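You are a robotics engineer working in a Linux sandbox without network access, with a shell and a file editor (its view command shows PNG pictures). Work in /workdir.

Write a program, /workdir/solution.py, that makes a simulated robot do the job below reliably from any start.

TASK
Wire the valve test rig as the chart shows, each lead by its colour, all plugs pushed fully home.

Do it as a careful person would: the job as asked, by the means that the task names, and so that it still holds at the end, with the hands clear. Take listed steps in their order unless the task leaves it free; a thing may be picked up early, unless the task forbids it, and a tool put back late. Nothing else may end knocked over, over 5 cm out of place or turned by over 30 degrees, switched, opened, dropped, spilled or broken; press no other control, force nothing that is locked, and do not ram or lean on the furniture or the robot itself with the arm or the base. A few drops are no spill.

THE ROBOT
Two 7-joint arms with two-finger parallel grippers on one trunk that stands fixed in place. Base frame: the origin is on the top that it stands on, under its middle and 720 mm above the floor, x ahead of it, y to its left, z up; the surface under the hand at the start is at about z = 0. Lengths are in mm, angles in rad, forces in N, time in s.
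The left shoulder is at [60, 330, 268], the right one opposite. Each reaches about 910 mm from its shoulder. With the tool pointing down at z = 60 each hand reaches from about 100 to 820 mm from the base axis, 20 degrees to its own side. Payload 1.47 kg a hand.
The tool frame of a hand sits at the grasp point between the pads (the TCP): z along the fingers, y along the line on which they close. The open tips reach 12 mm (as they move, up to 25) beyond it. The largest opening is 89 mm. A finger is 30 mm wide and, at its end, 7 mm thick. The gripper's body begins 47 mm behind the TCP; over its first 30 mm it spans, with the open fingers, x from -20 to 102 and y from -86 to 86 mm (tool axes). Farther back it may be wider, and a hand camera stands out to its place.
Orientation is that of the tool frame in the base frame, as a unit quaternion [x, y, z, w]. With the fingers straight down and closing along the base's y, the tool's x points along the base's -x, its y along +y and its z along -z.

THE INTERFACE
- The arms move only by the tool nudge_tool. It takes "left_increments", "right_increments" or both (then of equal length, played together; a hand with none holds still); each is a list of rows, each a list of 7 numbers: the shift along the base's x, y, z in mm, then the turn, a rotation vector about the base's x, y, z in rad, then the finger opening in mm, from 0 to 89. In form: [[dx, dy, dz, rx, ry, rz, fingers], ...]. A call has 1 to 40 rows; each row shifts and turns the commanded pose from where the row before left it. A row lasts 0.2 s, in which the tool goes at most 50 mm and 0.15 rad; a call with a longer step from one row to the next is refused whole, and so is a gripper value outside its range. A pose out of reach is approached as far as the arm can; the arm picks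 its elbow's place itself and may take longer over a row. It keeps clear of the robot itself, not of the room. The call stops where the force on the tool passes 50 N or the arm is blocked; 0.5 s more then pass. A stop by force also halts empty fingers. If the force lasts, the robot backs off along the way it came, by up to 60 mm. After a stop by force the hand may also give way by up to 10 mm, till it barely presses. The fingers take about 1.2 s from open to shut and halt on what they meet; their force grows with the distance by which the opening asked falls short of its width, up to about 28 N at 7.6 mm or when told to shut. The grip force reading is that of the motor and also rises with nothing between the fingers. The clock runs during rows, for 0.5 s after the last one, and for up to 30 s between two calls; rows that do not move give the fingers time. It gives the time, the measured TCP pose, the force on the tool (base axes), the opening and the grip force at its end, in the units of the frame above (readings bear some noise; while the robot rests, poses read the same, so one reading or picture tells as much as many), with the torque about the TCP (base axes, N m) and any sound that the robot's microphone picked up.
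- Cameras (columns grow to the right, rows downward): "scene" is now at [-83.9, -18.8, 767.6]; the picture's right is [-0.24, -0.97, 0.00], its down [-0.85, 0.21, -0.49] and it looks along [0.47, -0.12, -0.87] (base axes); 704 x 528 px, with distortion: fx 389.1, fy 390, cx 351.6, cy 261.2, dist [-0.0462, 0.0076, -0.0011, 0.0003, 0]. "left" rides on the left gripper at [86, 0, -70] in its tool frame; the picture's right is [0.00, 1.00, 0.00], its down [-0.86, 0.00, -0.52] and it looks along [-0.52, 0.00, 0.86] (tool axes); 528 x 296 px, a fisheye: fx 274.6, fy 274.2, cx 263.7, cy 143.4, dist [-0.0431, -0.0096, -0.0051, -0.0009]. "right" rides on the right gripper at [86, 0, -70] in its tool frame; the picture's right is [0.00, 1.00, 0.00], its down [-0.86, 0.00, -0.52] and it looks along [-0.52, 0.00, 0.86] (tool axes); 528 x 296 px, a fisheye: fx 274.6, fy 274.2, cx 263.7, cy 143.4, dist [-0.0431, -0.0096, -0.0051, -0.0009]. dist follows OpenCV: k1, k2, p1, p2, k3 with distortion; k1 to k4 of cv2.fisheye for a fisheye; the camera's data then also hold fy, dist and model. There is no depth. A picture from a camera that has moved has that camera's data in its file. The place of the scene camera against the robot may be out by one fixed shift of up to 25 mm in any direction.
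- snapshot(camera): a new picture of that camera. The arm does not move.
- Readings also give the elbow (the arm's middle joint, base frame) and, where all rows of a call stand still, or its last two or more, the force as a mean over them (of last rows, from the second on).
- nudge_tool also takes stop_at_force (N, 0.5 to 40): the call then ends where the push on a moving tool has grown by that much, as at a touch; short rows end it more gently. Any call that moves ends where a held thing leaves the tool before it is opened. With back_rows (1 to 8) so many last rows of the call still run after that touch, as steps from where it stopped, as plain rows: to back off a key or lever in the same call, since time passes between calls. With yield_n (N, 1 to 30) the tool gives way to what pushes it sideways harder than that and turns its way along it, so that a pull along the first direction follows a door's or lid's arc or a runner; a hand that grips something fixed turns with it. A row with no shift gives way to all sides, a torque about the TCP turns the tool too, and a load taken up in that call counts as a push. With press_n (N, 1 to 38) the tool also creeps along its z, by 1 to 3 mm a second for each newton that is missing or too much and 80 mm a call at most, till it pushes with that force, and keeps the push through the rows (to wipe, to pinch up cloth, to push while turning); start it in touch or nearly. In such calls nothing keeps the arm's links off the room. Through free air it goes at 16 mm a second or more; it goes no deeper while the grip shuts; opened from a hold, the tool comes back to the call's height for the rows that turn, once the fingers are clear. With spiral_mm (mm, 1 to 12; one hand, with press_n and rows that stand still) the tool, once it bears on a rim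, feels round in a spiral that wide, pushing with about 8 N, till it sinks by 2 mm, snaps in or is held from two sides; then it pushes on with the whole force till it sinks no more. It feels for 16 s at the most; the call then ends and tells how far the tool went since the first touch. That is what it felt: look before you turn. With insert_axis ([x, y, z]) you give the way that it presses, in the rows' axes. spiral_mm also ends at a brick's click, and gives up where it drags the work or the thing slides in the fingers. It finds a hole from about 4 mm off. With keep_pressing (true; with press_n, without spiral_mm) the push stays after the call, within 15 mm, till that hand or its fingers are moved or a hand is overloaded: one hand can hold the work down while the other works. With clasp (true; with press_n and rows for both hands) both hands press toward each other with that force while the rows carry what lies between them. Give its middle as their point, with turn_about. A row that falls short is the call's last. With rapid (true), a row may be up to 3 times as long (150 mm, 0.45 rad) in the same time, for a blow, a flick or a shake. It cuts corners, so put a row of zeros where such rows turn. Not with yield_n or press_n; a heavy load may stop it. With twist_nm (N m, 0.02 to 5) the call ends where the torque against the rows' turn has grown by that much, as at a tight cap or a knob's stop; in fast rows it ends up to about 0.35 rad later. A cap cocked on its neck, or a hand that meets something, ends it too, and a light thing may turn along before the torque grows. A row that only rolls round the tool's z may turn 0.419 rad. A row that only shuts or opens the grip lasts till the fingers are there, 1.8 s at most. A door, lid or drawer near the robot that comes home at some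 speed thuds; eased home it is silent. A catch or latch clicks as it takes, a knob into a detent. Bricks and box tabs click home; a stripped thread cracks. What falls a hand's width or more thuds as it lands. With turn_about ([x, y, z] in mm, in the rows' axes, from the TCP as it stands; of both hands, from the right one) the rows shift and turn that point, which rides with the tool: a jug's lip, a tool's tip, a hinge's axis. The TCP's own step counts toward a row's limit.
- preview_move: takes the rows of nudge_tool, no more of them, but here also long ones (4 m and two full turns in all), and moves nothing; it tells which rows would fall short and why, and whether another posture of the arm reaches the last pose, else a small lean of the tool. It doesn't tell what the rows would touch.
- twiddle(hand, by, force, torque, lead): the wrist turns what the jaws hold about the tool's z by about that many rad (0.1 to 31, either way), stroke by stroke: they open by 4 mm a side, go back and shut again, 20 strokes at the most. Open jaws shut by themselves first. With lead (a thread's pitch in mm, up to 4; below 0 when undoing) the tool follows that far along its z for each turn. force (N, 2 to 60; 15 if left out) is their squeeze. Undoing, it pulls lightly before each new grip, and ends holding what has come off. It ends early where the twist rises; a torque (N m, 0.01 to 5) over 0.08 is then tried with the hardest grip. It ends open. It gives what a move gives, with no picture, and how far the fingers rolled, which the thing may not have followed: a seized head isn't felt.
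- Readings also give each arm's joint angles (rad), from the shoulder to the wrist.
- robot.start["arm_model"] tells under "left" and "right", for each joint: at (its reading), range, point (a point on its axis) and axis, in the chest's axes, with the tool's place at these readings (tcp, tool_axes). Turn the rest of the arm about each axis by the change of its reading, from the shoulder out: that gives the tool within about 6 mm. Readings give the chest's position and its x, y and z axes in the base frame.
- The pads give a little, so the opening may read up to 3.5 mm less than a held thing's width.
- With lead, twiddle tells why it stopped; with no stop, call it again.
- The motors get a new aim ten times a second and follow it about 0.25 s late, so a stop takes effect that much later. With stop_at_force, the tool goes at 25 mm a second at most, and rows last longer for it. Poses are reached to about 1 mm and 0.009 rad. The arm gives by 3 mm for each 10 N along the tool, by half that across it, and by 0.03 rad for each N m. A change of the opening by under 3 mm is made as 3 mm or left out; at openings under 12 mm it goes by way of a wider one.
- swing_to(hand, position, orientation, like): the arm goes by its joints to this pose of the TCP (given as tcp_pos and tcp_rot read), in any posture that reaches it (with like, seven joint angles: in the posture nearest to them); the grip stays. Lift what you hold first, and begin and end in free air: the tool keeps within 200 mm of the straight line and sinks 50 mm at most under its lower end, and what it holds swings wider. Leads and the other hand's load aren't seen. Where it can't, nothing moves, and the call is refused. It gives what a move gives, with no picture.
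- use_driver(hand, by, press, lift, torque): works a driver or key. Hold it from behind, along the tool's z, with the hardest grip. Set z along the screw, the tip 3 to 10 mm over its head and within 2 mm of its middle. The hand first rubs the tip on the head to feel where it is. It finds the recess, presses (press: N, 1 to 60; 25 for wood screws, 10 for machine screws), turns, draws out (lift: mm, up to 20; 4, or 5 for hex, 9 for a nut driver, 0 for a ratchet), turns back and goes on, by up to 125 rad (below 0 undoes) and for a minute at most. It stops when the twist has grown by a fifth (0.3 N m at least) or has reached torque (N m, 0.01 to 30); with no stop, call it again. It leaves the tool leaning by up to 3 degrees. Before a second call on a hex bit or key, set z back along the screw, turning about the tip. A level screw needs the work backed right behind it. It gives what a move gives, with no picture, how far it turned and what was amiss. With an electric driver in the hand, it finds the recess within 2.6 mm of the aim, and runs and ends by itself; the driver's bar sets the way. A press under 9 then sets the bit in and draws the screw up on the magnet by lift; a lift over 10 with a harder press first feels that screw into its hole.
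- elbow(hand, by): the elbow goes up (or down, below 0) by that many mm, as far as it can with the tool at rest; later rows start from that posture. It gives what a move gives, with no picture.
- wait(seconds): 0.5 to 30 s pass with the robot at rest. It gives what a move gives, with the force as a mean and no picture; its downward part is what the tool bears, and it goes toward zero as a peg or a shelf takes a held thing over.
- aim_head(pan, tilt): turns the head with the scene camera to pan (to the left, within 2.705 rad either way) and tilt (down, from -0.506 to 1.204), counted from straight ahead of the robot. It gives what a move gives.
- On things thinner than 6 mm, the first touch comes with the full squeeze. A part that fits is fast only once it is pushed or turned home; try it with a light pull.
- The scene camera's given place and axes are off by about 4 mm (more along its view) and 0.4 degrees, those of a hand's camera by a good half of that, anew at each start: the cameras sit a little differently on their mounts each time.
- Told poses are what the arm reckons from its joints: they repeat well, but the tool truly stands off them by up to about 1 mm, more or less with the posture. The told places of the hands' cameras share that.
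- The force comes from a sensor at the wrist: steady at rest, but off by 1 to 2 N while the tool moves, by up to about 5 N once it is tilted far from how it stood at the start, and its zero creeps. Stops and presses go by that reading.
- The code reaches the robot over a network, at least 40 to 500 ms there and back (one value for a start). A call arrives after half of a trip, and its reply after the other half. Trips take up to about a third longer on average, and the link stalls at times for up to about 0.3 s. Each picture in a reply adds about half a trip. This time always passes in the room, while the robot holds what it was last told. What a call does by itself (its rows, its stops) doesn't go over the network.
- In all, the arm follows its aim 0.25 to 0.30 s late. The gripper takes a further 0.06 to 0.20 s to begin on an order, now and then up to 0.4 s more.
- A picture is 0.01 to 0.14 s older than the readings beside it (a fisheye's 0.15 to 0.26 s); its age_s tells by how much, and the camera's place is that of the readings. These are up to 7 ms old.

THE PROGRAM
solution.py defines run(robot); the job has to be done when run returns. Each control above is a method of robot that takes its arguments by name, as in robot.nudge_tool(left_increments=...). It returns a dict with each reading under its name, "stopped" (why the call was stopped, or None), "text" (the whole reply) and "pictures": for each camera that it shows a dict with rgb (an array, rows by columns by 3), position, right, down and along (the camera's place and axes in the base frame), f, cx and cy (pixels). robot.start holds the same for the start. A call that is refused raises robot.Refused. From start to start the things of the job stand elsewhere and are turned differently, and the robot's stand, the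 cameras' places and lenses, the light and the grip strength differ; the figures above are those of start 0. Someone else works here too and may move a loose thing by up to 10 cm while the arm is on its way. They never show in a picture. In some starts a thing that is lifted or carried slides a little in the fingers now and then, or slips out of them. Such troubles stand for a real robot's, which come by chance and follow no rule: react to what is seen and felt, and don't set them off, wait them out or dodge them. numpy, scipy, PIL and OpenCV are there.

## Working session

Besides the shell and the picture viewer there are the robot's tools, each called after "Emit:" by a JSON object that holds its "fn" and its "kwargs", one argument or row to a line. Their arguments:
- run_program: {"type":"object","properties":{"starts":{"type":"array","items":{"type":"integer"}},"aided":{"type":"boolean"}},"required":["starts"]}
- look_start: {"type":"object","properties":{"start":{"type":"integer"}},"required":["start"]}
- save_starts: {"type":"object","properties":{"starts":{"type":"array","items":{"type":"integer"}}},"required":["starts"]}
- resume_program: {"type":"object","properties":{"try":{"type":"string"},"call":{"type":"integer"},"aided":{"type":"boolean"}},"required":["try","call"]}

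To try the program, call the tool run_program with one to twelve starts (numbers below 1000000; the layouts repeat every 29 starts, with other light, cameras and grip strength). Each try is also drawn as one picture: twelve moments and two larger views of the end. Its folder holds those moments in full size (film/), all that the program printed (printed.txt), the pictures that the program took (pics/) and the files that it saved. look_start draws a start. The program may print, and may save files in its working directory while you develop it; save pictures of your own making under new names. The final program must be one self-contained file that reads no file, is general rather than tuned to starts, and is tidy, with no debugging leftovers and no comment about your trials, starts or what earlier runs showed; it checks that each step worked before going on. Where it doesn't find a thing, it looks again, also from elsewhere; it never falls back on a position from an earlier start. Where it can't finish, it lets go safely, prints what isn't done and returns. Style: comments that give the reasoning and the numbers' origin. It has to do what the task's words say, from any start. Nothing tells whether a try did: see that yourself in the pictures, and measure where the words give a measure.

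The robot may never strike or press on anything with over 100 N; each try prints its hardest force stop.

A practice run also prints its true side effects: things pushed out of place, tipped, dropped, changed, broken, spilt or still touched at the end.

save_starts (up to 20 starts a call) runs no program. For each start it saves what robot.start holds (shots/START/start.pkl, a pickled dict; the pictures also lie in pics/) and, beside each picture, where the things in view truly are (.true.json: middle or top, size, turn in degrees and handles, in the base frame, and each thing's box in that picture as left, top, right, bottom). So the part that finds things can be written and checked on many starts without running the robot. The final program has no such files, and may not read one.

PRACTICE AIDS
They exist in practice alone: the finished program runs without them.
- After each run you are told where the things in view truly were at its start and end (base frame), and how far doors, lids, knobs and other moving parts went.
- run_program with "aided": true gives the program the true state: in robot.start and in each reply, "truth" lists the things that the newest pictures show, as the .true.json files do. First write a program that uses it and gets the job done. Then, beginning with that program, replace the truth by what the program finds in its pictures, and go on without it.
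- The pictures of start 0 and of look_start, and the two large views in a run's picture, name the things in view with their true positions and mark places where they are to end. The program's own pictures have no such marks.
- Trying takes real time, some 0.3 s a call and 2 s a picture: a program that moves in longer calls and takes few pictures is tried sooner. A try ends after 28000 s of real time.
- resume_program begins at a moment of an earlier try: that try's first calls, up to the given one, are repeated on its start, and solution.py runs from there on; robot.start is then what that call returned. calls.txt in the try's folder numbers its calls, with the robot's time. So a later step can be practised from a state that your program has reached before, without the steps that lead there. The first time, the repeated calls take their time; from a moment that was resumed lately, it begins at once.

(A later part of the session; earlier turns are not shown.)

```bash
cd /workdir && cat src/e_plan.py src/f_leads.py src/g_arm.py
```

```text
# -------------------------------------------------------------------- clearance and paths

# A pose is (x, y, z, yaw, tilt, roll) of the TCP. Yaw is not wrapped: it also tells how far
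# the wrist is wound.

# The shut hand as balls in the tool frame: x, y, z, radius, and how far each moves along y
# for a millimetre of opening.
HAND_BALLS = np.array(
    [[x, y * side, z, r, spread * side] for side in (1, -1) for x, y, z, r, spread in (
        (8, 0, 17, 8, 0.5), (-8, 0, 17, 8, 0.5), (8, 6, -5, 9, 0.5), (-8, 6, -5, 9, 0.5),  # fingers
        (0, 10, -26, 18, 0.5), (0, 39, -50, 19.5, 0.25), (0, 15, -55, 20, 0),              # links
        (0, 33, -80, 22, 0), (0, 16, -115, 38, 0), (-43, 12, -94, 16, 0))]                 # body
    + [[88, 0, -72, 24, 0], [50, 0, -85, 24, 0], [0, 0, -165, 48, 0]])           # camera, flange
ARM_RADII = vec(60, 60, 80, 62, 62, 60, 60, 75, 70, 55, 52, 66, 30)
COLUMN_RADIUS = 60.0


def hand_gap(rig, pose, opening=OPEN):
    """Least distance from the hand to the fixtures, the mast and the arms' columns."""
    balls = pose[:3] + (HAND_BALLS[:, :3] + HAND_BALLS[:, 4:] * opening * Y) @ tool_axes(*pose[3:]).T
    gap = rig.gap(balls)
    for hand in HANDS:
        top = shoulder(hand)
        gap = np.minimum(gap, segment_distance(balls, top * (1, 1, 0), top) - COLUMN_RADIUS)
    return (gap - HAND_BALLS[:, 3]).min()


def arm_balls(hand, joints):
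    """The middles of ARM_RADII's balls, from the shoulder to the hand's camera. Shoulder, elbow
    and forearm bulge along their joints' axes."""
    elbow, wrist, tcp, axes = forward(hand, joints)
    hinge = turn(Z, -SIDE[hand] * np.atleast_2d(joints)[:, 0]) @ Y
    across, near = unit(np.cross(elbow - shoulder(hand), wrist - elbow)), (2 * elbow + wrist) / 3
    on_hand = [tcp + axes @ point for point in (-247 * Z, -160 * Z, -60 * Z, vec(88, 0, -72))]
    return np.stack([shoulder(hand) + 75 * hinge, shoulder(hand) - 75 * hinge,
                     (shoulder(hand) + elbow) / 2, elbow + 80 * across, elbow - 80 * across,
                     near + 55 * across, near - 55 * across, (elbow + 2 * wrist) / 3, wrist]
                    + on_hand, 1)


def arm_gap(rig, hand, joints, other):
    """Least distance from an arm's links to the room and to the other arm's balls."""
    balls = arm_balls(hand, joints)
    links, top = balls[:, 2:10], shoulder(hand) * (1, -1, 1)
    gap = np.minimum.reduce([rig.gap(links), links[..., 2] - 40, segment_distance(
        links, top * (1, 1, 0), top) - COLUMN_RADIUS]) - ARM_RADII[2:10]
    apart = (cdist(balls.reshape(-1, 3), other) - ARM_RADII).min(1).reshape(balls.shape[:2]) - ARM_RADII
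    return np.minimum(gap.min(1), apart.min(1))


def steps(waypoints):
    """The poses after the first waypoint, close enough for a swing to keep to a straight line."""
    poses = []
    for a, b in zip(waypoints, waypoints[1:]):
        stride = 70 if min(a[2], b[2]) < 160 else 110
        count = int(max(np.linalg.norm((b - a)[:3]) / stride, abs(b - a)[3:].max() / 0.45)) + 1
        poses += list(np.linspace(a, b, count + 1)[1:])
    return poses


@lru_cache(4096)
def usable_postures(hand, pose):
    """swing_to refuses a flipped wrist, and an elbow folded to its end evades sideways."""
    options = postures(hand, vec(*pose[:3]), tool_axes(*pose[3:]))
    return options[(abs(options[:, 4]) < 1.7) & (options[:, 3] < 3.08)]


@lru_cache(4096)
def rate_postures(rig, hand, pose, other):
    """For each usable posture the room round the arm, and a cost. Cheap is an upright elbow with
    room around it and no joint near its end."""
    options = usable_postures(hand, pose)
    gap = arm_gap(rig, hand, options, np.reshape(other, (-1, 3)))
    margin = np.minimum(options - JOINT_LOW, JOINT_HIGH - options)
    margin[:, 3] *= 3           # the elbow works close to its end all over this table
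    return gap, (8 * (np.maximum(0.5 - margin, 0) ** 2).sum(1)
                 + ((566 - forward(hand, options)[0][:, 2]) / 120) ** 2
                 + 3 * np.maximum(1 - gap / 50, 0) ** 2 + 0.1 * (options[:, [0, 2, 4]] ** 2).sum(1))


def plan_postures(rig, hand, poses, start, other, opening):
    """The cheapest chain of postures, with little joint travel, from the joint angles start
    through closely spaced poses, or None."""
    least = min(10.0, arm_gap(rig, hand, start, other)[0] - 5)
    layers, links, total = [np.atleast_2d(start)], [], np.zeros(1)
    for pose in poses:
        options = usable_postures(hand, tuple(pose))
        if not len(options) or hand_gap(rig, pose, opening) < 0:
            return None
        gap, cost = rate_postures(rig, hand, tuple(pose), tuple(other.ravel()))
        way = total + np.where(cdist(options, layers[-1], "chebyshev") < 0.75,
                               3 * cdist(options, layers[-1], "sqeuclidean"), np.inf)
        total = np.where(gap > least, way.min(1) + cost, np.inf)
        if not np.isfinite(total.min()):
            return None
        layers.append(options)
        links.append(way.argmin(1))
    index, chain = total.argmin(), []
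    for options, link in zip(layers[:0:-1], links[::-1]):
        chain.append(options[index])
        index = link[index]
    return chain[::-1]


# ------------------------------------------------------------------------------ the leads

# The mat in the rig's frame, as a grid of spots 3 mm apart.
MAT_X, MAT_Y = np.arange(-435, 150, 3), np.arange(-588, 589, 3)
CABLE_SPAN = 305.0          # the tails lie this far apart with the cable still in waves


class End:
    """One end of a row of the chart: a socket, and the plug that belongs in it."""

    def __init__(self, name, at_port):
        self.name, self.at_port = name, at_port
        self.place, self.colour = SOCKETS[name]
        self.mate = None            # the other end of the lead
        self.plug = None            # where the plug was last seen
        self.loose = False          # the latest survey showed it on the table
        self.seated = False
        self.awkward = False        # it could not be gripped where it lies
        self.setbacks = 0
        self.stances = {}           # how each arm can stand at the socket

    @property
    def box(self):
        """The room that the seated plug takes, in the rig's frame."""
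        return vec(0, self.place, SOCKET_HEIGHT) + [[-BODY - CONE, -8, -8], [0, 8, 8]]


class Table:
    """What several views show on the mat: the loose plugs and the cables' courses."""

    def __init__(self, rig, views):
        self.rig, self.views = rig, views
        self.spots = rig.to_base(grid(MAT_X, MAT_Y, [CABLE_RADIUS]))
        self.covers, self.traces = {}, {}

    def index(self, points):
        """The numbers of the spots under some points."""
        x, y, _ = np.moveaxis(self.rig.from_base(points), -1, 0)
        return np.ravel_multi_index(np.round([(x - MAT_X[0]) / 3, (y - MAT_Y[0]) / 3]).astype(int),
                                    (len(MAT_X), len(MAT_Y)), mode="clip")

    def plugs(self, colour):
        """The loose plugs of a colour, the surest first. A near view counts for more."""
        found = [(plug.fit - view.pixel_size(plug.centre) / 15, plug) for view in self.views
                 for plug in find_plugs(view, colour, self.spots)
                 if self.rig.in_sight(view, plug.centre[None])[0]]
        kept = []
        for _, plug in sorted(found, key=lambda entry: -entry[0]):
            if all(np.linalg.norm(plug.centre - other.centre) > (24 if plug.axis @ other.axis > 0.7
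                                                                 else 15) for other in kept):
                kept.append(plug)
        return kept

    def cover(self, colour):
        """How surely a lead of this colour lies on each spot."""
        if colour not in self.covers:
            cover = self.covers[colour] = np.zeros(len(self.spots))
            for view in self.views:
                shade = view.shade(colour + " cable", self.spots)
                hits = np.flatnonzero(shade > np.maximum(cover, 0.1))
                hits = hits[self.rig.in_sight(view, self.spots[hits])]
                cover[hits] = shade[hits]
        return self.covers[colour]

    def tolls(self, plug):
        """For each spot the cheapest way from a plug's tail, as its toll and the spot before.
        A step is nearly free along the plug's colour, and costs its length in mm elsewhere."""
        key = plug.colour, self.index(plug.tail)
        if key not in self.traces:
            toll = 0.03 + ramp(self.cover(plug.colour), 0.6, 0.1)
            index = np.arange(len(toll)).reshape(len(MAT_X), -1)
            a, b = (np.concatenate([part.ravel() for part in parts]) for parts in (
                (index[1:], index[:, 1:], index[1:, 1:], index[1:, :-1]),
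                (index[:-1], index[:, :-1], index[:-1, :-1], index[:-1, 1:])))
            length = np.linalg.norm(self.spots[a] - self.spots[b], axis=1)
            graph = sparse.csr_matrix((length * (toll[a] + toll[b]) / 2, (a, b)), (len(toll),) * 2)
            self.traces[key] = csgraph.dijkstra(graph, False, key[1], return_predecessors=True)
        return self.traces[key]

    def course(self, plug, goal):
        """The cable's likeliest course from a plug's tail to a point."""
        before, course = self.tolls(plug)[1], [self.index(goal)]
        while before[course[-1]] >= 0:
            course.append(before[course[-1]])
        return ndimage.gaussian_filter1d(self.spots[course[::-1]], 2, axis=0, mode="nearest")

    def room(self, plug, course):
        """For each spot the distance to anything but this plug and its cable."""
        def distance(marked):
            return 3 * ndimage.distance_transform_edt(~marked.reshape(len(MAT_X), -1)).ravel()

        own = np.zeros(len(self.spots), bool)
        own[self.index(course)] = True
        apart = np.minimum(distance(own), segment_distance(
            self.spots, plug.tail, plug.centre + 20 * plug.axis) - 6)
        return distance(np.any([(self.cover(colour) > 0.5) & (apart > (12 if colour == plug.colour else 6))
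                                for colour in RADIUS], 0))


def match_plugs(table, ends):
    """Tells the loose plugs of one colour to its open ends: by the cables that join them, by
    where each end was last seen, and at first by nearness to the sockets."""
    wanted = [end for end in ends if not end.seated]
    plugs = table.plugs(ends[0].colour)[:len(wanted) + 1]

    def doubt(choice):
        total, chosen = 0.0, {end: end.plug for end in ends}
        for end, plug in zip(wanted, choice):
            chosen[end] = plug
            if plug is None:
                total += 2.0
                continue
            total += np.linalg.norm(plug.centre - table.rig.socket(end.name)) / 600 - plug.fit
            if end.plug is not None:
                total += min(np.linalg.norm(plug.centre - end.plug.centre) / 200, 1.0)
        for a, b in ((chosen[end], chosen[end.mate]) for end in ends if end.at_port):
            if a is not None and b is not None:
                total += min(table.tolls(a)[0][table.index(b.tail)] / 100, 1.2)
                total += 4.0 * (np.linalg.norm(a.tail - b.tail) > CABLE_SPAN + 45)
        return total

    choices = dict.fromkeys(permutations(plugs + [None] * len(wanted), len(wanted)))
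    for end, plug in zip(wanted, min(choices, key=doubt)):
        end.loose = plug is not None
        if end.loose:
            end.awkward &= end.plug is not None and np.linalg.norm(plug.centre - end.plug.centre) < 12
            end.plug = plug


# -------------------------------------------------------------------------------- an arm

class Setback(Exception):
    """A step did not work. The job goes on from a new look at the table."""


class NoRoom(Setback):
    """A plug cannot be handled where it lies."""


def moved(pose, shift):
    return pose + np.r_[shift, 0, 0, 0]


class Arm:
    """An arm with its gripper and camera, and its latest readings."""

    def __init__(self, robot, hand):
        self.robot, self.hand, self.side = robot, hand, SIDE[hand]
        self.mount = np.zeros(3)            # correction of the camera's place
        self.aim_error = np.zeros(3)        # how far off it found the sockets so far
        self.grip = 89.0                    # the opening asked
        self.trail = []                     # poses and joint angles since it was parked
        self.read(robot.start)

    def read(self, reply):
        self.tcp, self.force, self.joints = (vec(*reply[f"{self.hand}_{name}"])
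                                             for name in ("tcp_pos", "force", "joint angles"))
        self.axes = Rotation.from_quat(reply[self.hand + "_tcp_rot"]).as_matrix()
        self.opening, self.stopped = reply[self.hand + "_opening"], reply.get("stopped") or ""
        self.heard = str(reply.get("heard"))

    def bearing(self, point):
        x, y, _ = point - shoulder(self.hand)
        return np.arctan2(y, x)

    def wound(self, point, yaw, last_joint=0.0):
        """The yaw, give or take whole turns, that the hand has over a point with its last joint
        nearest to an angle."""
        near = self.bearing(point) + self.side * (last_joint + np.pi)
        return near + wrap(yaw - near)

    @property
    def pose(self):
        yaw, roll, tilt = Rotation.from_matrix(self.axes * (-1, 1, -1)).as_euler("ZXY")
        return np.r_[self.tcp, self.wound(self.tcp, yaw, self.joints[6]), -tilt, roll]

    def nudge(self, shift=(0, 0, 0), spin=(0, 0, 0), step=25.0, still=0, **options):
        """Shifts and turns the commanded pose in rows of about step mm."""
        count = min(int(max(np.linalg.norm(shift) / step, np.linalg.norm(spin) / 0.12)) + 1, 36)
        row = (np.r_[shift, spin] / count).tolist()
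        rows = [row + [self.grip]] * count + [[0.0] * 6 + [self.grip]] * still
        self.read(self.robot.nudge_tool(**{self.hand + "_increments": rows}, **options))
        if "blocked" in self.stopped:
            raise Setback(f"the {self.hand} arm is blocked")

    def spin_to(self, pose):
        return Rotation.from_matrix(tool_axes(*pose[3:]) @ self.axes.T).as_rotvec()

    def go(self, pose, **options):
        self.nudge(pose[:3] - self.tcp, self.spin_to(pose), **options)

    def set_grip(self, opening):
        if opening != self.grip:
            self.grip = opening
            self.nudge()

    def holds(self, piece):
        return abs(self.opening - 2 * piece.radius) < 1.5

    def swing(self, pose, joints):
        force = self.force
        try:
            self.read(self.robot.swing_to(
                hand=self.hand, position=pose[:3].tolist(), like=joints.tolist(),
                orientation=Rotation.from_matrix(tool_axes(*pose[3:])).as_quat().tolist()))
        except self.robot.Refused:
            self.go(pose, step=15)
        # A lead that trails freely pulls with less than 2 N.
        if (self.stopped or np.linalg.norm(self.tcp - pose[:3]) > 15
                or np.linalg.norm(self.force) > np.linalg.norm(force) + 6):
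            raise Setback(f"the {self.hand} arm was held up")

    def view(self, picture):
        return View(picture, self.mount, (self.tcp, self.axes, self.opening))

    def look(self):
        return self.view(self.robot.snapshot(camera=self.hand)["pictures"][self.hand])
```

```bash
cd /workdir && sed -n 1,260p src/h_job.py
```

```text
# -------------------------------------------------------------------------------- the job

CORNER = vec(15.0, 0.0, 24.9)       # the fingertips' rear corner, lowest when the hand leans
GRIP_BACK = 19.5                    # it goes this far behind the body's middle, which leaves
#                                     4 mm of the body before the fingers
HOVER = 75.0                        # lift over the grip for looking and carrying
TOW_HEIGHT = 35.0                   # the fingertips pass over other leads at this height
# A socket's mouth draws in a pin from 2 mm off, so probes 3 mm apart leave no gap.
PROBES = 3.0 * np.array([(0, 0, 0), (0, 1, 0), (0, -1, 0), (0, 0.5, 0.87), (0, -0.5, 0.87),
                         (0, 0.5, -0.87), (0, -0.5, -0.87)])


def grip_pose(point, yaw, tilt, roll=0.0):
    """The hand's pose with the fingertips' lowest corner on the table at a point."""
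    return np.r_[point * (1, 1, 0) - tool_axes(yaw, tilt, roll) @ CORNER, yaw, tilt, roll]


def piece_grip(piece, near_yaw, tilt):
    return grip_pose(piece.centre - GRIP_BACK * piece.axis, near_yaw + wrap(piece.yaw - near_yaw), tilt)


def fingertips(pose):
    return pose[:3] + tool_axes(*pose[3:]) @ CORNER


def socket_tilt(name):
    """The hand leans back from the panel, more where a syringe stands over the socket."""
    return np.radians(14 if name in ("VALVE A HEAT", "VALVE B DRIVE") else 10)


class Job:
    def __init__(self, robot):
        self.robot = robot
        self.arms = [Arm(robot, hand) for hand in HANDS]
        self.rig, self.scene_mount, self.table = None, np.zeros(3), None
        self.ends = []
        for socket, port in CHART:
            a, b = End(socket, False), End(port, True)
            a.mate, b.mate = b, a
            self.ends += [a, b]

    # ---- getting about

    def plan(self, arm, waypoints, opening=OPEN):
        other = self.arms[arm is self.arms[0]]
        return plan_postures(self.rig, arm.hand, steps([arm.pose] + waypoints), arm.joints,
                             arm_balls(other.hand, other.joints)[0], opening)

    def travel(self, arm, waypoints, then=()):
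        """Swings through the waypoints, in postures from which those in then can be reached."""
        chain = self.plan(arm, waypoints + list(then), min(arm.opening, OPEN))
        if chain is None:
            raise Setback(f"no way for the {arm.hand} arm")
        for pose, joints in zip(steps([arm.pose] + waypoints), chain):
            arm.trail.append((arm.pose, arm.joints))
            arm.swing(pose, joints)

    def park_pose(self, arm):
        """High beside the rig: out of the other arm's way, and looking down on the leads."""
        place = vec(280, self.rig.origin[1] + 400 * arm.side, 450)
        return np.r_[place, arm.bearing(place) + 0.45 * arm.side, -0.35, 0]

    def lane(self, pose, distance):
        """The pose, drawn back to at least this distance from the panel."""
        return moved(pose, -max(0, self.rig.from_base(pose[:3])[0] + distance) * self.rig.inward)

    def ways_down(self, arm, pose):
        """Routes from the parking place to over a low pose, clear of the plugs. The wrist winds
        on the way, or first of all if the other arm is too near for that."""
        low = [np.r_[pose[:2], 103, pose[3:]]] if pose[2] < 98 else []
        wound = self.park_pose(arm)
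        wound[3] = pose[3] + arm.bearing(wound[:3]) - arm.bearing(pose[:3])
        tops = (self.lane(np.r_[pose[:2], max(pose[2], 165), pose[3:]], 100),
                np.r_[pose[:2], max(pose[2], 240), pose[3:]])
        return [first + [top] + low for first in ([], [wound]) for top in tops]

    def way_in(self, arm, poses, opening=OPEN):
        """The first route down after which the parked arm can go through these poses, or None."""
        if all(self.reaches(arm, pose, opening) for pose in poses):
            for way in self.ways_down(arm, poses[0]):
                if self.plan(arm, way + poses, opening):
                    return way
        return None

    def reaches(self, arm, pose, opening=OPEN):
        """A quick test ahead of planning: is there room and a posture, wound the right way?"""
        return hand_gap(self.rig, pose, opening) > 0 and any(abs(arm.wound(
            pose[:3], pose[3], usable_postures(arm.hand, tuple(pose))[:, 6]) - pose[3]) < 1)

    def park(self, arm):
        goal = self.park_pose(arm)
        if np.linalg.norm(arm.tcp - goal[:3]) < 5 and abs(arm.pose[3] - goal[3]) < 0.1:
            return
        for way in [[]] * int(arm.tcp[2] > 250) + self.ways_down(arm, arm.pose):
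            if self.plan(arm, way[::-1] + [goal], min(arm.opening, OPEN)):
                self.travel(arm, way[::-1] + [goal])
                break
        else:
            for pose, joints in arm.trail[::-1]:        # back the way it came
                arm.swing(pose, joints)
        arm.trail = []

    # ---- looking

    def scene_view(self):
        return View(self.robot.snapshot(camera="scene")["pictures"]["scene"], self.scene_mount)

    def prepare(self):
        """Finds the rig, parks the arms, and calibrates the cameras and the sockets' place."""
        start = self.robot.start["pictures"]
        finger_views = {arm: [arm.view(start[arm.hand])] for arm in self.arms}
        self.rig = find_rig([View(start["scene"])])
        for pan in (0.0, -0.4, 0.4):
            if self.rig is None:
                self.robot.aim_head(pan=pan, tilt=1.0)
                self.rig = find_rig([self.scene_view()])
        if self.rig is None:
            raise Setback("the rig is not in sight")
        for arm in sorted(self.arms, key=lambda arm: arm.side * (self.rig.origin - arm.tcp)[1]):
            self.park(arm)
        self.robot.aim_head(pan=0.0, tilt=1.15)
        for arm in self.arms:
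            finger_views[arm].append(arm.look())
            arm.mount = calibrate_mount(finger_views[arm])
        views = [arm.view(finger_views[arm][-1].picture) for arm in self.arms]
        self.rig = find_rig(views, self.rig) or self.rig

        # Near the fingers, where they are calibrated, the hand cameras are good to 0.5 mm.
        views = []
        for arm in self.arms:
            for place in (145, 90, 0, -90):
                pose = np.r_[self.rig.to_base([-65, place * arm.side, 85]), self.rig.yaw, 0.2, 0]
                way = self.way_in(arm, [pose])
                if way:
                    self.travel(arm, way[:-1] + [pose])
                    arm.nudge()
                    views.append(arm.look())
                    break
            arm.set_grip(OPEN)
            self.park(arm)
        self.rig = find_rig(views, self.rig) or self.rig
        self.scene_mount = scene_mount(self.scene_view().picture, self.rig)

    def survey(self, more_views=()):
        views = [self.scene_view()] + [arm.look() for arm in self.arms] + list(more_views)
        self.table = Table(self.rig, views)
        for colour in RADIUS:
            match_plugs(self.table, [end for end in self.ends if end.colour == colour])

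    def look_around(self):
        """Nearer views: of the middle, beside the mast, and of both ends of the rig."""
        views = []
        for arm in self.arms:
            for place, turned in ((self.rig.to_base([-100, 400 * arm.side, 250]), 0.5),
                                  (self.rig.to_base([-120, 160 * arm.side, 230]), 0.3),
                                  (vec(230, 110 * arm.side, 230), 0.3)):
                pose = np.r_[place, arm.bearing(place) + turned * arm.side, -0.3, 0]
                if self.plan(arm, [pose, self.park_pose(arm)]):
                    self.travel(arm, [pose], [self.park_pose(arm)])
                    arm.nudge()
                    views.append(arm.look())
            self.park(arm)
        return views

    # ---- choosing

    def seat_pose(self, arm, end, stance, held=None):
        """The hand's pose with the plug home. The stance is the hand's yaw and roll; held is the
        body's middle in the tool frame, if it is in the hand already."""
        tilt = socket_tilt(end.name)
        if held is None:
            held = CORNER + (GRIP_BACK * X + RADIUS[end.colour] * Z) @ tool_axes(0, tilt)
        angles = (stance[0], tilt, stance[1])
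        home = self.rig.socket(end.name) - BODY / 2 * self.rig.inward + arm.aim_error
        return np.r_[home - tool_axes(*angles) @ held, angles]

    def before_socket(self, end, seat):
        """Above the neighbouring plugs, with the pin 16 mm from the panel."""
        return moved(seat, 35 * Z - (PIN[end.colour] + 16) * self.rig.inward)

    def stances(self, arm, end):
        """The ways in which an arm can stand at a socket. Where the last joint's range or the
        arm's own column forbid an upright hand, it leans sideways: the plugs are round."""
        if arm not in end.stances:
            end.stances[arm] = []
            for roll, turns in grid(np.radians((0, -15, 15, -27, 27)), (0, 1)):
                stance = (self.rig.yaw + 2 * np.pi * arm.side * turns, roll)
                seat = self.seat_pose(arm, end, stance)
                front = self.before_socket(end, seat)
                if self.way_in(arm, [front, moved(front, -35 * Z), seat]):
                    end.stances[arm].append(stance)
        return end.stances[arm]

    def carry_route(self, arm, end, grip, stance, before=()):
        """Waypoints from over the grip to the socket that keep the hand off the rig and the
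        cable slack, or None."""
        seat, lifted = self.seat_pose(arm, end, stance), moved(grip, HOVER * Z)
        front = self.before_socket(end, seat)
        for distance, share in grid((100, 150, 70), (0.5, 0.25, 0)):
            route = [lifted, self.lane(lifted + share * (front - lifted), distance),
                     self.lane(front, min(distance, 100)), front]
            poses = steps(route)
            span = [np.linalg.norm(fingertips(pose) - end.mate.plug.tail)
                    for pose in [grip] + poses] if end.mate.seated else [0]
            if (max(span) < max(CABLE_SPAN, span[0] + 8)
                    and all(hand_gap(self.rig, pose) > 5 and self.reaches(arm, pose) for pose in poses)
                    and self.plan(arm, list(before) + route + [moved(front, -35 * Z), seat])):
                return route + [moved(front, -35 * Z), seat]
        return None

    def grips(self, end, plug, looped=0):
        """The arms, grips and stances with which a plug can be picked up and plugged in, best
        first. It is turned the short way from how its lead runs, unless a loop is allowed."""
        usual = np.sign(end.place) * (0.6 if end.at_port else -0.6)
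        grip = piece_grip(plug, usual, socket_tilt(end.name))
        if hand_gap(self.rig, grip) <= 3:
            return
        sweep = grip[3] - self.rig.yaw - 2 * np.pi * looped * np.sign(grip[3])
        leftward = grip[3] + self.rig.socket(end.name)[1] / 400
        ways = [(arm, stance) for arm in self.arms for stance in self.stances(arm, end)]
        for arm, stance in sorted(ways, key=lambda way: (
                abs(way[1][1]), abs(way[1][0]), -way[0].side * leftward)):
            grip = np.r_[grip[:3], stance[0] + sweep, grip[4:]]
            way = self.way_in(arm, [grip])
            if way and self.carry_route(arm, end, grip, stance, way + [grip]):
                yield arm, grip, stance

    def rake_pose(self, arm, point, way):
        """The shut fingers with their edge 7 mm over a point, side on to the panel, and leaning
        away from it as little as lets the gripper's body pass. None if no lean does."""
        yaw = arm.wound(point, self.rig.yaw + way * np.pi / 2)
        for roll in np.radians((8, 15, 22, 28, 34, 40)):
            angles = (yaw, 0.0, -way * roll)
            pose = np.r_[point * (1, 1, 0) + 7 * Z - tool_axes(*angles) @ (0, 7 * way, 24.3), angles]
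            if hand_gap(self.rig, pose, SHUT) > 2.5:
                return pose
        return None

    def rakes(self, end):
        """Strokes that would push a plug sideways, away from the panel to where it can be taken."""
        plug, inward = end.plug, self.rig.inward
        x = self.rig.from_base(plug.centre)[0]
        for stroke in np.arange(25, 111, 15):
            goal = Plug(plug.colour, plug.centre - (stroke - 6) * inward, plug.axis)
            if hand_gap(self.rig, piece_grip(goal, 0, 0.2)) > 6 and any(self.grips(end, goal)):
                break
        else:
            return
        # The finger lands beyond the plug but before the base plate, toward the tail's end, where
        # the cable drags.
        beyond = 19 + 22 * abs(plug.axis @ inward)
        if abs(self.rig.from_base(plug.centre)[1]) < 410:
            beyond = min(beyond, -17 - x)
        middle = plug.centre - 6 * plug.axis
        for arm in sorted(self.arms, key=lambda arm: -arm.side * middle[1]):
            for way in (arm.side, -arm.side):
                poses = [self.rake_pose(arm, middle + along * inward, way) for along in (beyond, 8 - stroke)]
                if beyond > 6 and all(pose is not None for pose in poses) and self.way_in(arm, poses, SHUT):
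```

```bash
cd /workdir && sed -n 260,500p src/h_job.py; cat src/z_debug.py
```

```text
                if beyond > 6 and all(pose is not None for pose in poses) and self.way_in(arm, poses, SHUT):
                    yield arm, poses

    def tows(self, end):
        """Ways to pinch a plug's cable and pull, so that the plug trails to a free place where it
        can be taken: the stretch of cable, and the hand's poses at both ends of the pull."""
        plug, mate, table = end.plug, end.mate, self.table
        course = table.course(plug, mate.plug.tail if mate.plug else self.rig.socket(mate.name))
        arc = np.r_[0, np.linalg.norm(np.diff(course, axis=0), axis=1).cumsum()]
        room = table.room(plug, course)
        goals = self.rig.to_base(grid(np.arange(-340, -80, 25), np.arange(-475, 476, 25), [CABLE_RADIUS]))
        pull, axes = np.linalg.norm(plug.centre - goals, axis=1), unit((plug.centre - goals) * (1, 1, 0))
        ideas = []
        for back in (18, 35, 55, 80, 110, 140, 175, 210):
            front, centre, rear = course[np.searchsorted(arc, back + vec(-12, 0, 20)).clip(0, len(arc) - 1)]
            if (back > arc[-1] - 70 or room[table.index(np.array([front, centre, rear]))].min() < 17
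                    or table.cover(end.colour)[table.index(centre)] < 0.3):
                continue
            pinches = []
            for way, arm in ((way, arm) for way in (1, -1) for arm in self.arms):
                held = Stretch(end.colour, centre, way * unit(front - rear))
                grip = piece_grip(held, arm.wound(centre, held.yaw), 0.1)
                if hand_gap(self.rig, grip) > 5 and self.way_in(arm, [grip]):
                    pinches.append((way, arm, held, grip))
            trail = back + CONE + BODY / 2
            rests = goals + trail * axes
            free = np.min([room[table.index(rests + along * axes)]
                           for along in (-20, 0, BODY / 2 + PIN[end.colour])], 0)
            fine = (pull > trail + 45) & (free > 24) & (room[table.index(goals - 5 * axes)] > 18)
            if mate.seated:
                fine &= np.linalg.norm(goals - mate.plug.tail, axis=1) < CABLE_SPAN - back
            cost = (pull - trail + 60 * np.arccos(np.clip(axes @ unit(front - rear), -1, 1))
                    + 0.5 * back - 3 * np.minimum(free, 45))
            ideas += [(cost[k], pinches, goals[k], Plug(end.colour, rests[k], axes[k]))
                      for k in np.flatnonzero(fine) if pinches]
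        tried = []      # resting places that turned out to be of no use
        for _, pinches, goal, rest in sorted(ideas, key=lambda idea: idea[0]):
            if not self.roomy(rest) or any(np.linalg.norm(rest.centre - other.centre) < 35
                                           and rest.axis @ other.axis > 0.95 for other in tried):
                continue
            if not any(self.grips(end, rest)):
                tried.append(rest)
                continue
            for way, arm, held, grip in pinches:
                drop = piece_grip(Stretch(end.colour, goal, way * rest.axis), grip[3], 0.1)
                if hand_gap(self.rig, drop) > 5 and self.way_in(
                        arm, [grip, moved(grip, TOW_HEIGHT * Z), moved(drop, TOW_HEIGHT * Z), drop]):
                    yield arm, held, grip, drop

    def roomy(self, plug):
        """Whether a plug lies well clear of the fixed things and the arms' columns."""
        return hand_gap(self.rig, piece_grip(plug, 0, 0.2)) > 18

    def to_do(self):
        """Open ends in the order of work. The controller's sockets are filled from the outside
        in and the ports from the inside out, so that no cable hangs before an empty socket."""
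        return sorted((end for end in self.ends if not end.seated), key=lambda end: (
            end.setbacks // 3, end.at_port, abs(end.place) * (1 if end.at_port else -1)))

    def moves(self):
        """What can be done next, best first, as (action, end, arm, the action's other arguments)."""
        ends = [end for end in self.to_do() if end.loose]
        for end in ends:
            if not end.awkward:
                yield from ((self.connect, end, *way) for way in self.grips(end, end.plug))
                if hand_gap(self.rig, piece_grip(end.plug, 0, socket_tilt(end.name))) <= 3:
                    yield from ((self.rake, end, *way) for way in self.rakes(end))
            yield from ((self.tow, end, *way) for way in self.tows(end))
        for looped in (0, 1):
            for end in ends:
                yield from ((self.connect, end, *way) for way in self.grips(end, end.plug, looped))

    # ---- doing

    def descend(self, arm, poses, opening):
        """Brings the parked arm to over the first of the poses that it is to go through."""
        way = self.way_in(arm, poses, opening)
        if way is None:
            raise NoRoom(f"no way for the {arm.hand} arm")
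        arm.set_grip(opening)
        self.travel(arm, way, poses)

    def touch_down(self, arm, pose):
        """Lowers the fingertips until they touch, and tells how far above the pose that was."""
        arm.go(moved(pose, -4 * Z), step=2, stop_at_force=3)
        height = arm.tcp[2] - pose[2]
        arm.nudge(0.5 * Z)
        return height

    def take(self, arm, piece, grip, then, wary=True):
        """Grips a piece of a lead that lies on the table. Returns the piece and the grip as the
        close views gave them."""
        self.descend(arm, [grip] + then, piece.opening)
        for height, reach in ((HOVER, 27), (25, 9)):
            arm.go(moved(grip, height * Z), step=15, still=1)
            view = arm.look()
            piece = piece.find_again(view, reach)
            if piece is None:
                raise Setback("the lead is not where it was seen")
            grip = piece_grip(piece, grip[3], grip[4])
            if hand_gap(self.rig, grip, piece.opening) < 0 or (
                    wary and height == HOVER and piece.hemmed_in(view)):
                raise NoRoom("no room for the fingers")
        arm.go(moved(grip, 18 * Z), step=3, stop_at_force=4)
        if self.touch_down(arm, grip) > 2.5:
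            raise NoRoom("a finger came down on something")
        arm.set_grip(SHUT)
        if not arm.holds(piece):
            arm.set_grip(piece.opening)
            raise NoRoom("the fingers did not take hold cleanly")
        return piece, grip

    def rake(self, end, arm, poses):
        """Comes down between a plug and the panel and pushes the plug out."""
        first, last = poses
        self.descend(arm, poses, SHUT)
        arm.go(moved(first, 18 * Z), step=8)
        arm.go(moved(first, 12 * Z), step=3, stop_at_force=4)
        height = self.touch_down(arm, moved(first, -7 * Z))
        if height > 8:
            raise NoRoom("the finger did not get behind the plug")
        arm.look()
        for share in (0.33, 0.67, 1):
            pose = moved(first + share * (last - first), (max(height, 1.5) - 6.5) * Z)
            arm.go(pose, step=3, stop_at_force=12)
            if arm.stopped:
                raise NoRoom("the plug does not slide")
        arm.nudge(4 * self.rig.inward + 4 * Z)
        arm.look()

    def tow(self, end, arm, stretch, grip, drop):
        """Pulls a plug along by its cable."""
        route = [moved(grip, TOW_HEIGHT * Z), moved(drop, TOW_HEIGHT * Z)]
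        stretch, grip = self.take(arm, stretch, grip, route + [drop])
        arm.go(moved(grip, TOW_HEIGHT * Z), step=10)
        self.travel(arm, route[1:], [drop])
        if not arm.holds(stretch):
            raise Setback("the cable slipped out")
        self.touch_down(arm, moved(drop, 6 * Z))
        arm.set_grip(stretch.opening)

    def push(self, arm, seat, pin):
        """Pushes the pin toward its seat. Tells whether it got into the socket, and whether it
        snapped home. The push bends the wrist, and a plug pushed askew jams: so each step also
        gives way to the side force and turns the hand straight again."""
        inward, rest = self.rig.inward, arm.force
        aim, spun, since_snap = arm.tcp.copy(), np.zeros(3), -1
        for count in range(30):
            push, depth = (rest - arm.force) @ inward, pin + (arm.tcp - seat[:3]) @ inward
            since_snap += since_snap >= 0 or (count > 0 and "snap" in arm.heard)
            # The catch takes up to 2 mm before the end, so two steps follow the snap. The pads
            # slip from about 38 N on.
            if since_snap == 2 or push > (34 if depth > 1.7 else 8) or depth > pin + 4:
                break
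            shift = (2.7 if count else 5.0) * inward + 0.3 * (arm.force - rest + push * inward)
            spin = 0.6 * arm.spin_to(seat)
            aim, spun = aim + shift, spun + spin
            arm.nudge(shift, spin, still=2)
        arm.nudge(arm.tcp - aim, -spun, still=2)
        return depth > 1.7, since_snap >= 0

    def insert(self, arm, end, seat):
        """Feels the pin into its socket and pushes the plug home."""
        inward, pin = self.rig.inward, PIN[end.colour]
        arm.go(moved(seat, -(pin + 15) * inward), step=12)
        arm.go(moved(seat, -(pin + 6) * inward), step=3, stop_at_force=5)
        if arm.stopped:
            raise Setback("the plug met something before its socket")
        arm.look()
        for probe in PROBES:
            arm.go(moved(seat, self.rig.axes @ probe - (pin + 3.5) * inward), still=2)
            entered, home = self.push(arm, seat, pin)
            if home:
                arm.aim_error += 0.5 * np.clip(arm.tcp - seat[:3], -2, 2)
                return
            if entered:
                raise Setback("the plug did not snap home")
            arm.nudge(-3 * inward)
        raise Setback("the pin did not find its socket")

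    def connect(self, end, arm, grip, stance):
        """Picks up a loose plug and plugs it in."""
        route = self.carry_route(arm, end, grip, stance, self.way_in(arm, [grip]) + [grip])
        end.plug, grip = self.take(arm, end.plug, grip, route, wary=not end.awkward)
        held = (end.plug.centre - arm.tcp) @ arm.axes * (1, 0, 1)
        arm.look()
        route = self.carry_route(arm, end, grip, stance)
        if route is None:
            raise NoRoom("no way to the socket")
        arm.go(route[0], step=15, still=1)
        self.travel(arm, route[1:-2], route[-2:])
        if not arm.holds(end.plug):
            raise Setback("the plug slipped out")
        self.insert(arm, end, self.seat_pose(arm, end, stance, held))
        end.seated, end.loose = True, False
        end.plug = Plug(end.colour, self.rig.socket(end.name) - BODY / 2 * self.rig.inward, self.rig.inward)
        self.rig.boxes = np.array([*FIXTURES, *(end.box for end in self.ends if end.seated)])
        arm.set_grip(OPEN)

    def let_go(self, arm):
        """Lays down what the hand may hold, clear of the panel, and parks the arm."""
        if arm.grip == SHUT and arm.opening > 3:
            if fingertips(arm.pose)[2] > 12:
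                arm.go(self.lane(arm.pose, 100), step=5, stop_at_force=25)
                arm.go(grip_pose(fingertips(arm.pose), *arm.pose[3:]), step=4, stop_at_force=4)
            arm.set_grip(OPEN)
        if arm.tcp[2] < 98:
            arm.nudge((100 - arm.tcp[2]) * Z, step=15)
        self.park(arm)
        arm.set_grip(OPEN)

    def work(self):
        for _ in range(45):
            self.survey()
            if not self.to_do():
                return
            move = next(self.moves(), None)
            if move is None:
                self.survey(self.look_around())
                move = next(self.moves(), None)
            if move is None:
                return
            action, end, arm, *arguments = move
            try:
                action(end, arm, *arguments)
            except Setback as setback:
                print(f"{end.name}: {setback}")
                end.setbacks += 1
                end.awkward |= isinstance(setback, NoRoom)
            self.let_go(arm)


def run(robot):
    job = Job(robot)
    try:
        job.prepare()
        job.work()
    except (Setback, robot.Refused) as reason:
        print("Stopped:", reason)
    missing = [end.name for end in job.to_do()]
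    print("Not plugged in: " + ", ".join(missing) if missing else "All twelve plugs are home.")


# ---- development only: a logging wrapper
import pickle as _pk, sys as _sys, traceback as _tb
np.set_printoptions(precision=1, suppress=True, linewidth=220)
_LOG = open('log.txt', 'w')
_print = print
def log(*a): _print(*a, file=_LOG, flush=True)
def print(*a): _print(*a); log('PRINT', *a)
class _Proxy:
    def __init__(s, robot):
        s._r, s.start, s.Refused, s.n, s.meta, s.last, s.job, s.states = robot, robot.start, robot.Refused, 0, [], robot.start, None, {}
    def __getattr__(s, name):
        def call(**kw):
            f = _sys._getframe(1); who = []
            while f and len(who) < 2:
                if isinstance(f.f_locals.get('self'), Job): who.append(f.f_code.co_name); s.job = f.f_locals['self']
                f = f.f_back
            who = '<'.join(who); s.n += 1
            try: r = getattr(s._r, name)(**kw)
            except s.Refused as e:
                s.n -= 1; log(s.n, who, name, 'REFUSED', str(e)[:150]); raise
            if name == 'snapshot':
                c = kw['camera']; p = r['pictures'][c]
                s.meta.append(dict(n=s.n, who=who, cam=c, pic={k: v for k, v in p.items() if k != 'rgb'}, truth=r.get('truth'),
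                                   r={k: v for k, v in s.last.items() if k.startswith(c)}))
                log(s.n, who, 'snap', c); return r
            s.last = r
            h = kw.get('hand') or ('left' if 'left_increments' in kw else 'right')
            opts = ''.join(f' {k[:4]}' for k in kw if k in ('stop_at_force', 'spiral_mm'))
            rows = kw.get(h + '_increments'); cmd = np.sum(rows, 0)[:3] if rows else ''
            e = Rotation.from_matrix(Rotation.from_quat(r[h + '_tcp_rot']).as_matrix() * (-1, 1, -1)).as_euler('ZXY', degrees=True)
            q = vec(*r[h + '_joint angles']); o = HANDS[h == 'left']; gap = ''
            if s.job and s.job.rig: gap = 'gap %.0f q4 %.2f q7 %.2f' % (arm_gap(s.job.rig, h, q, arm_balls(o, vec(*r[o + '_joint angles']))[0])[0], q[3], q[6])
            log(s.n, f"t{r['time']:.0f}", who, h[0], name[:5] + opts, cmd, '->', np.array(r[h + '_tcp_pos']), e, 'F', np.array(r[h + '_force']),
                'M', np.round(100 * np.array(r[h + '_moment'])).astype(int), 'op', r[h + '_opening'], gap, 'HEARD ' + str(r['heard']) if r.get('heard') else '', (r.get('stopped') or '')[:90])
            return r
        return call
def _state(job):
    return dict(rig=(*job.rig.origin[:2], job.rig.yaw), scene=job.scene_mount, left=job.arms[0].mount, right=job.arms[1].mount,
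                aim=[a.aim_error.copy() for a in job.arms], ends=[{k: (v if k != 'plug' or v is None else (v.colour, v.centre, v.axis, v.fit)) for k, v in vars(e).items() if k not in ('mate', 'stances')} for e in job.ends])
def _restore(job, st):
    job.rig, job.scene_mount = Rig(*st['rig']), st['scene']
    for a, e in zip(job.arms, st['aim']): a.mount, a.aim_error, a.grip = st[a.hand], e.copy(), OPEN
    for e, d in zip(job.ends, st['ends']):
        vars(e).update(d); e.plug = d['plug'] and Plug(*d['plug'])
    job.rig.boxes = np.array([*FIXTURES, *(e.box for e in job.ends if e.seated)])
_run, _survey, _prepare = run, Job.survey, Job.prepare
def _s(job, *a, **k):
    n = job.robot.n; job.robot.states[n] = _state(job)
    _survey(job, *a, **k)
    log('SURVEY', n, *[f"{e.name.replace('VALVE ', 'V').replace(' ', '')}:" + ('none' if not e.loose else '(%.0f,%.0f,%.0f|%.2f)' % (*job.rig.from_base(e.plug.centre)[:2], np.degrees(e.plug.yaw), e.plug.fit)) for e in job.to_do()])
def _wrap(name):
    inner = getattr(Job, name)
    def outer(job, end, arm, *a, **k):
        log('DO', job.robot.n, name, arm.hand, end.name, 'socket', job.rig.socket(end.name), 'aim', arm.aim_error); return inner(job, end, arm, *a, **k)
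    setattr(Job, name, outer)
for _n in ('connect', 'rake', 'tow'): _wrap(_n)
def _p(job):
    if 'RESUME' in globals(): _restore(job, _pk.loads(RESUME))
    else: _prepare(job)
    log('RIG', job.rig.origin, np.degrees(job.rig.yaw), job.scene_mount, [a.mount for a in job.arms])
    job.robot.info = _state(job)
Job.survey, Job.prepare = _s, _p
def run(robot):
    p = _Proxy(robot); p.info = None
    try: _run(p)
    except Exception: log(_tb.format_exc()); _print("CRASH", _tb.format_exc()[-150:])
    finally: _pk.dump(dict(meta=p.meta, info=p.info, states=p.states), open('meta.pkl', 'wb'))
```

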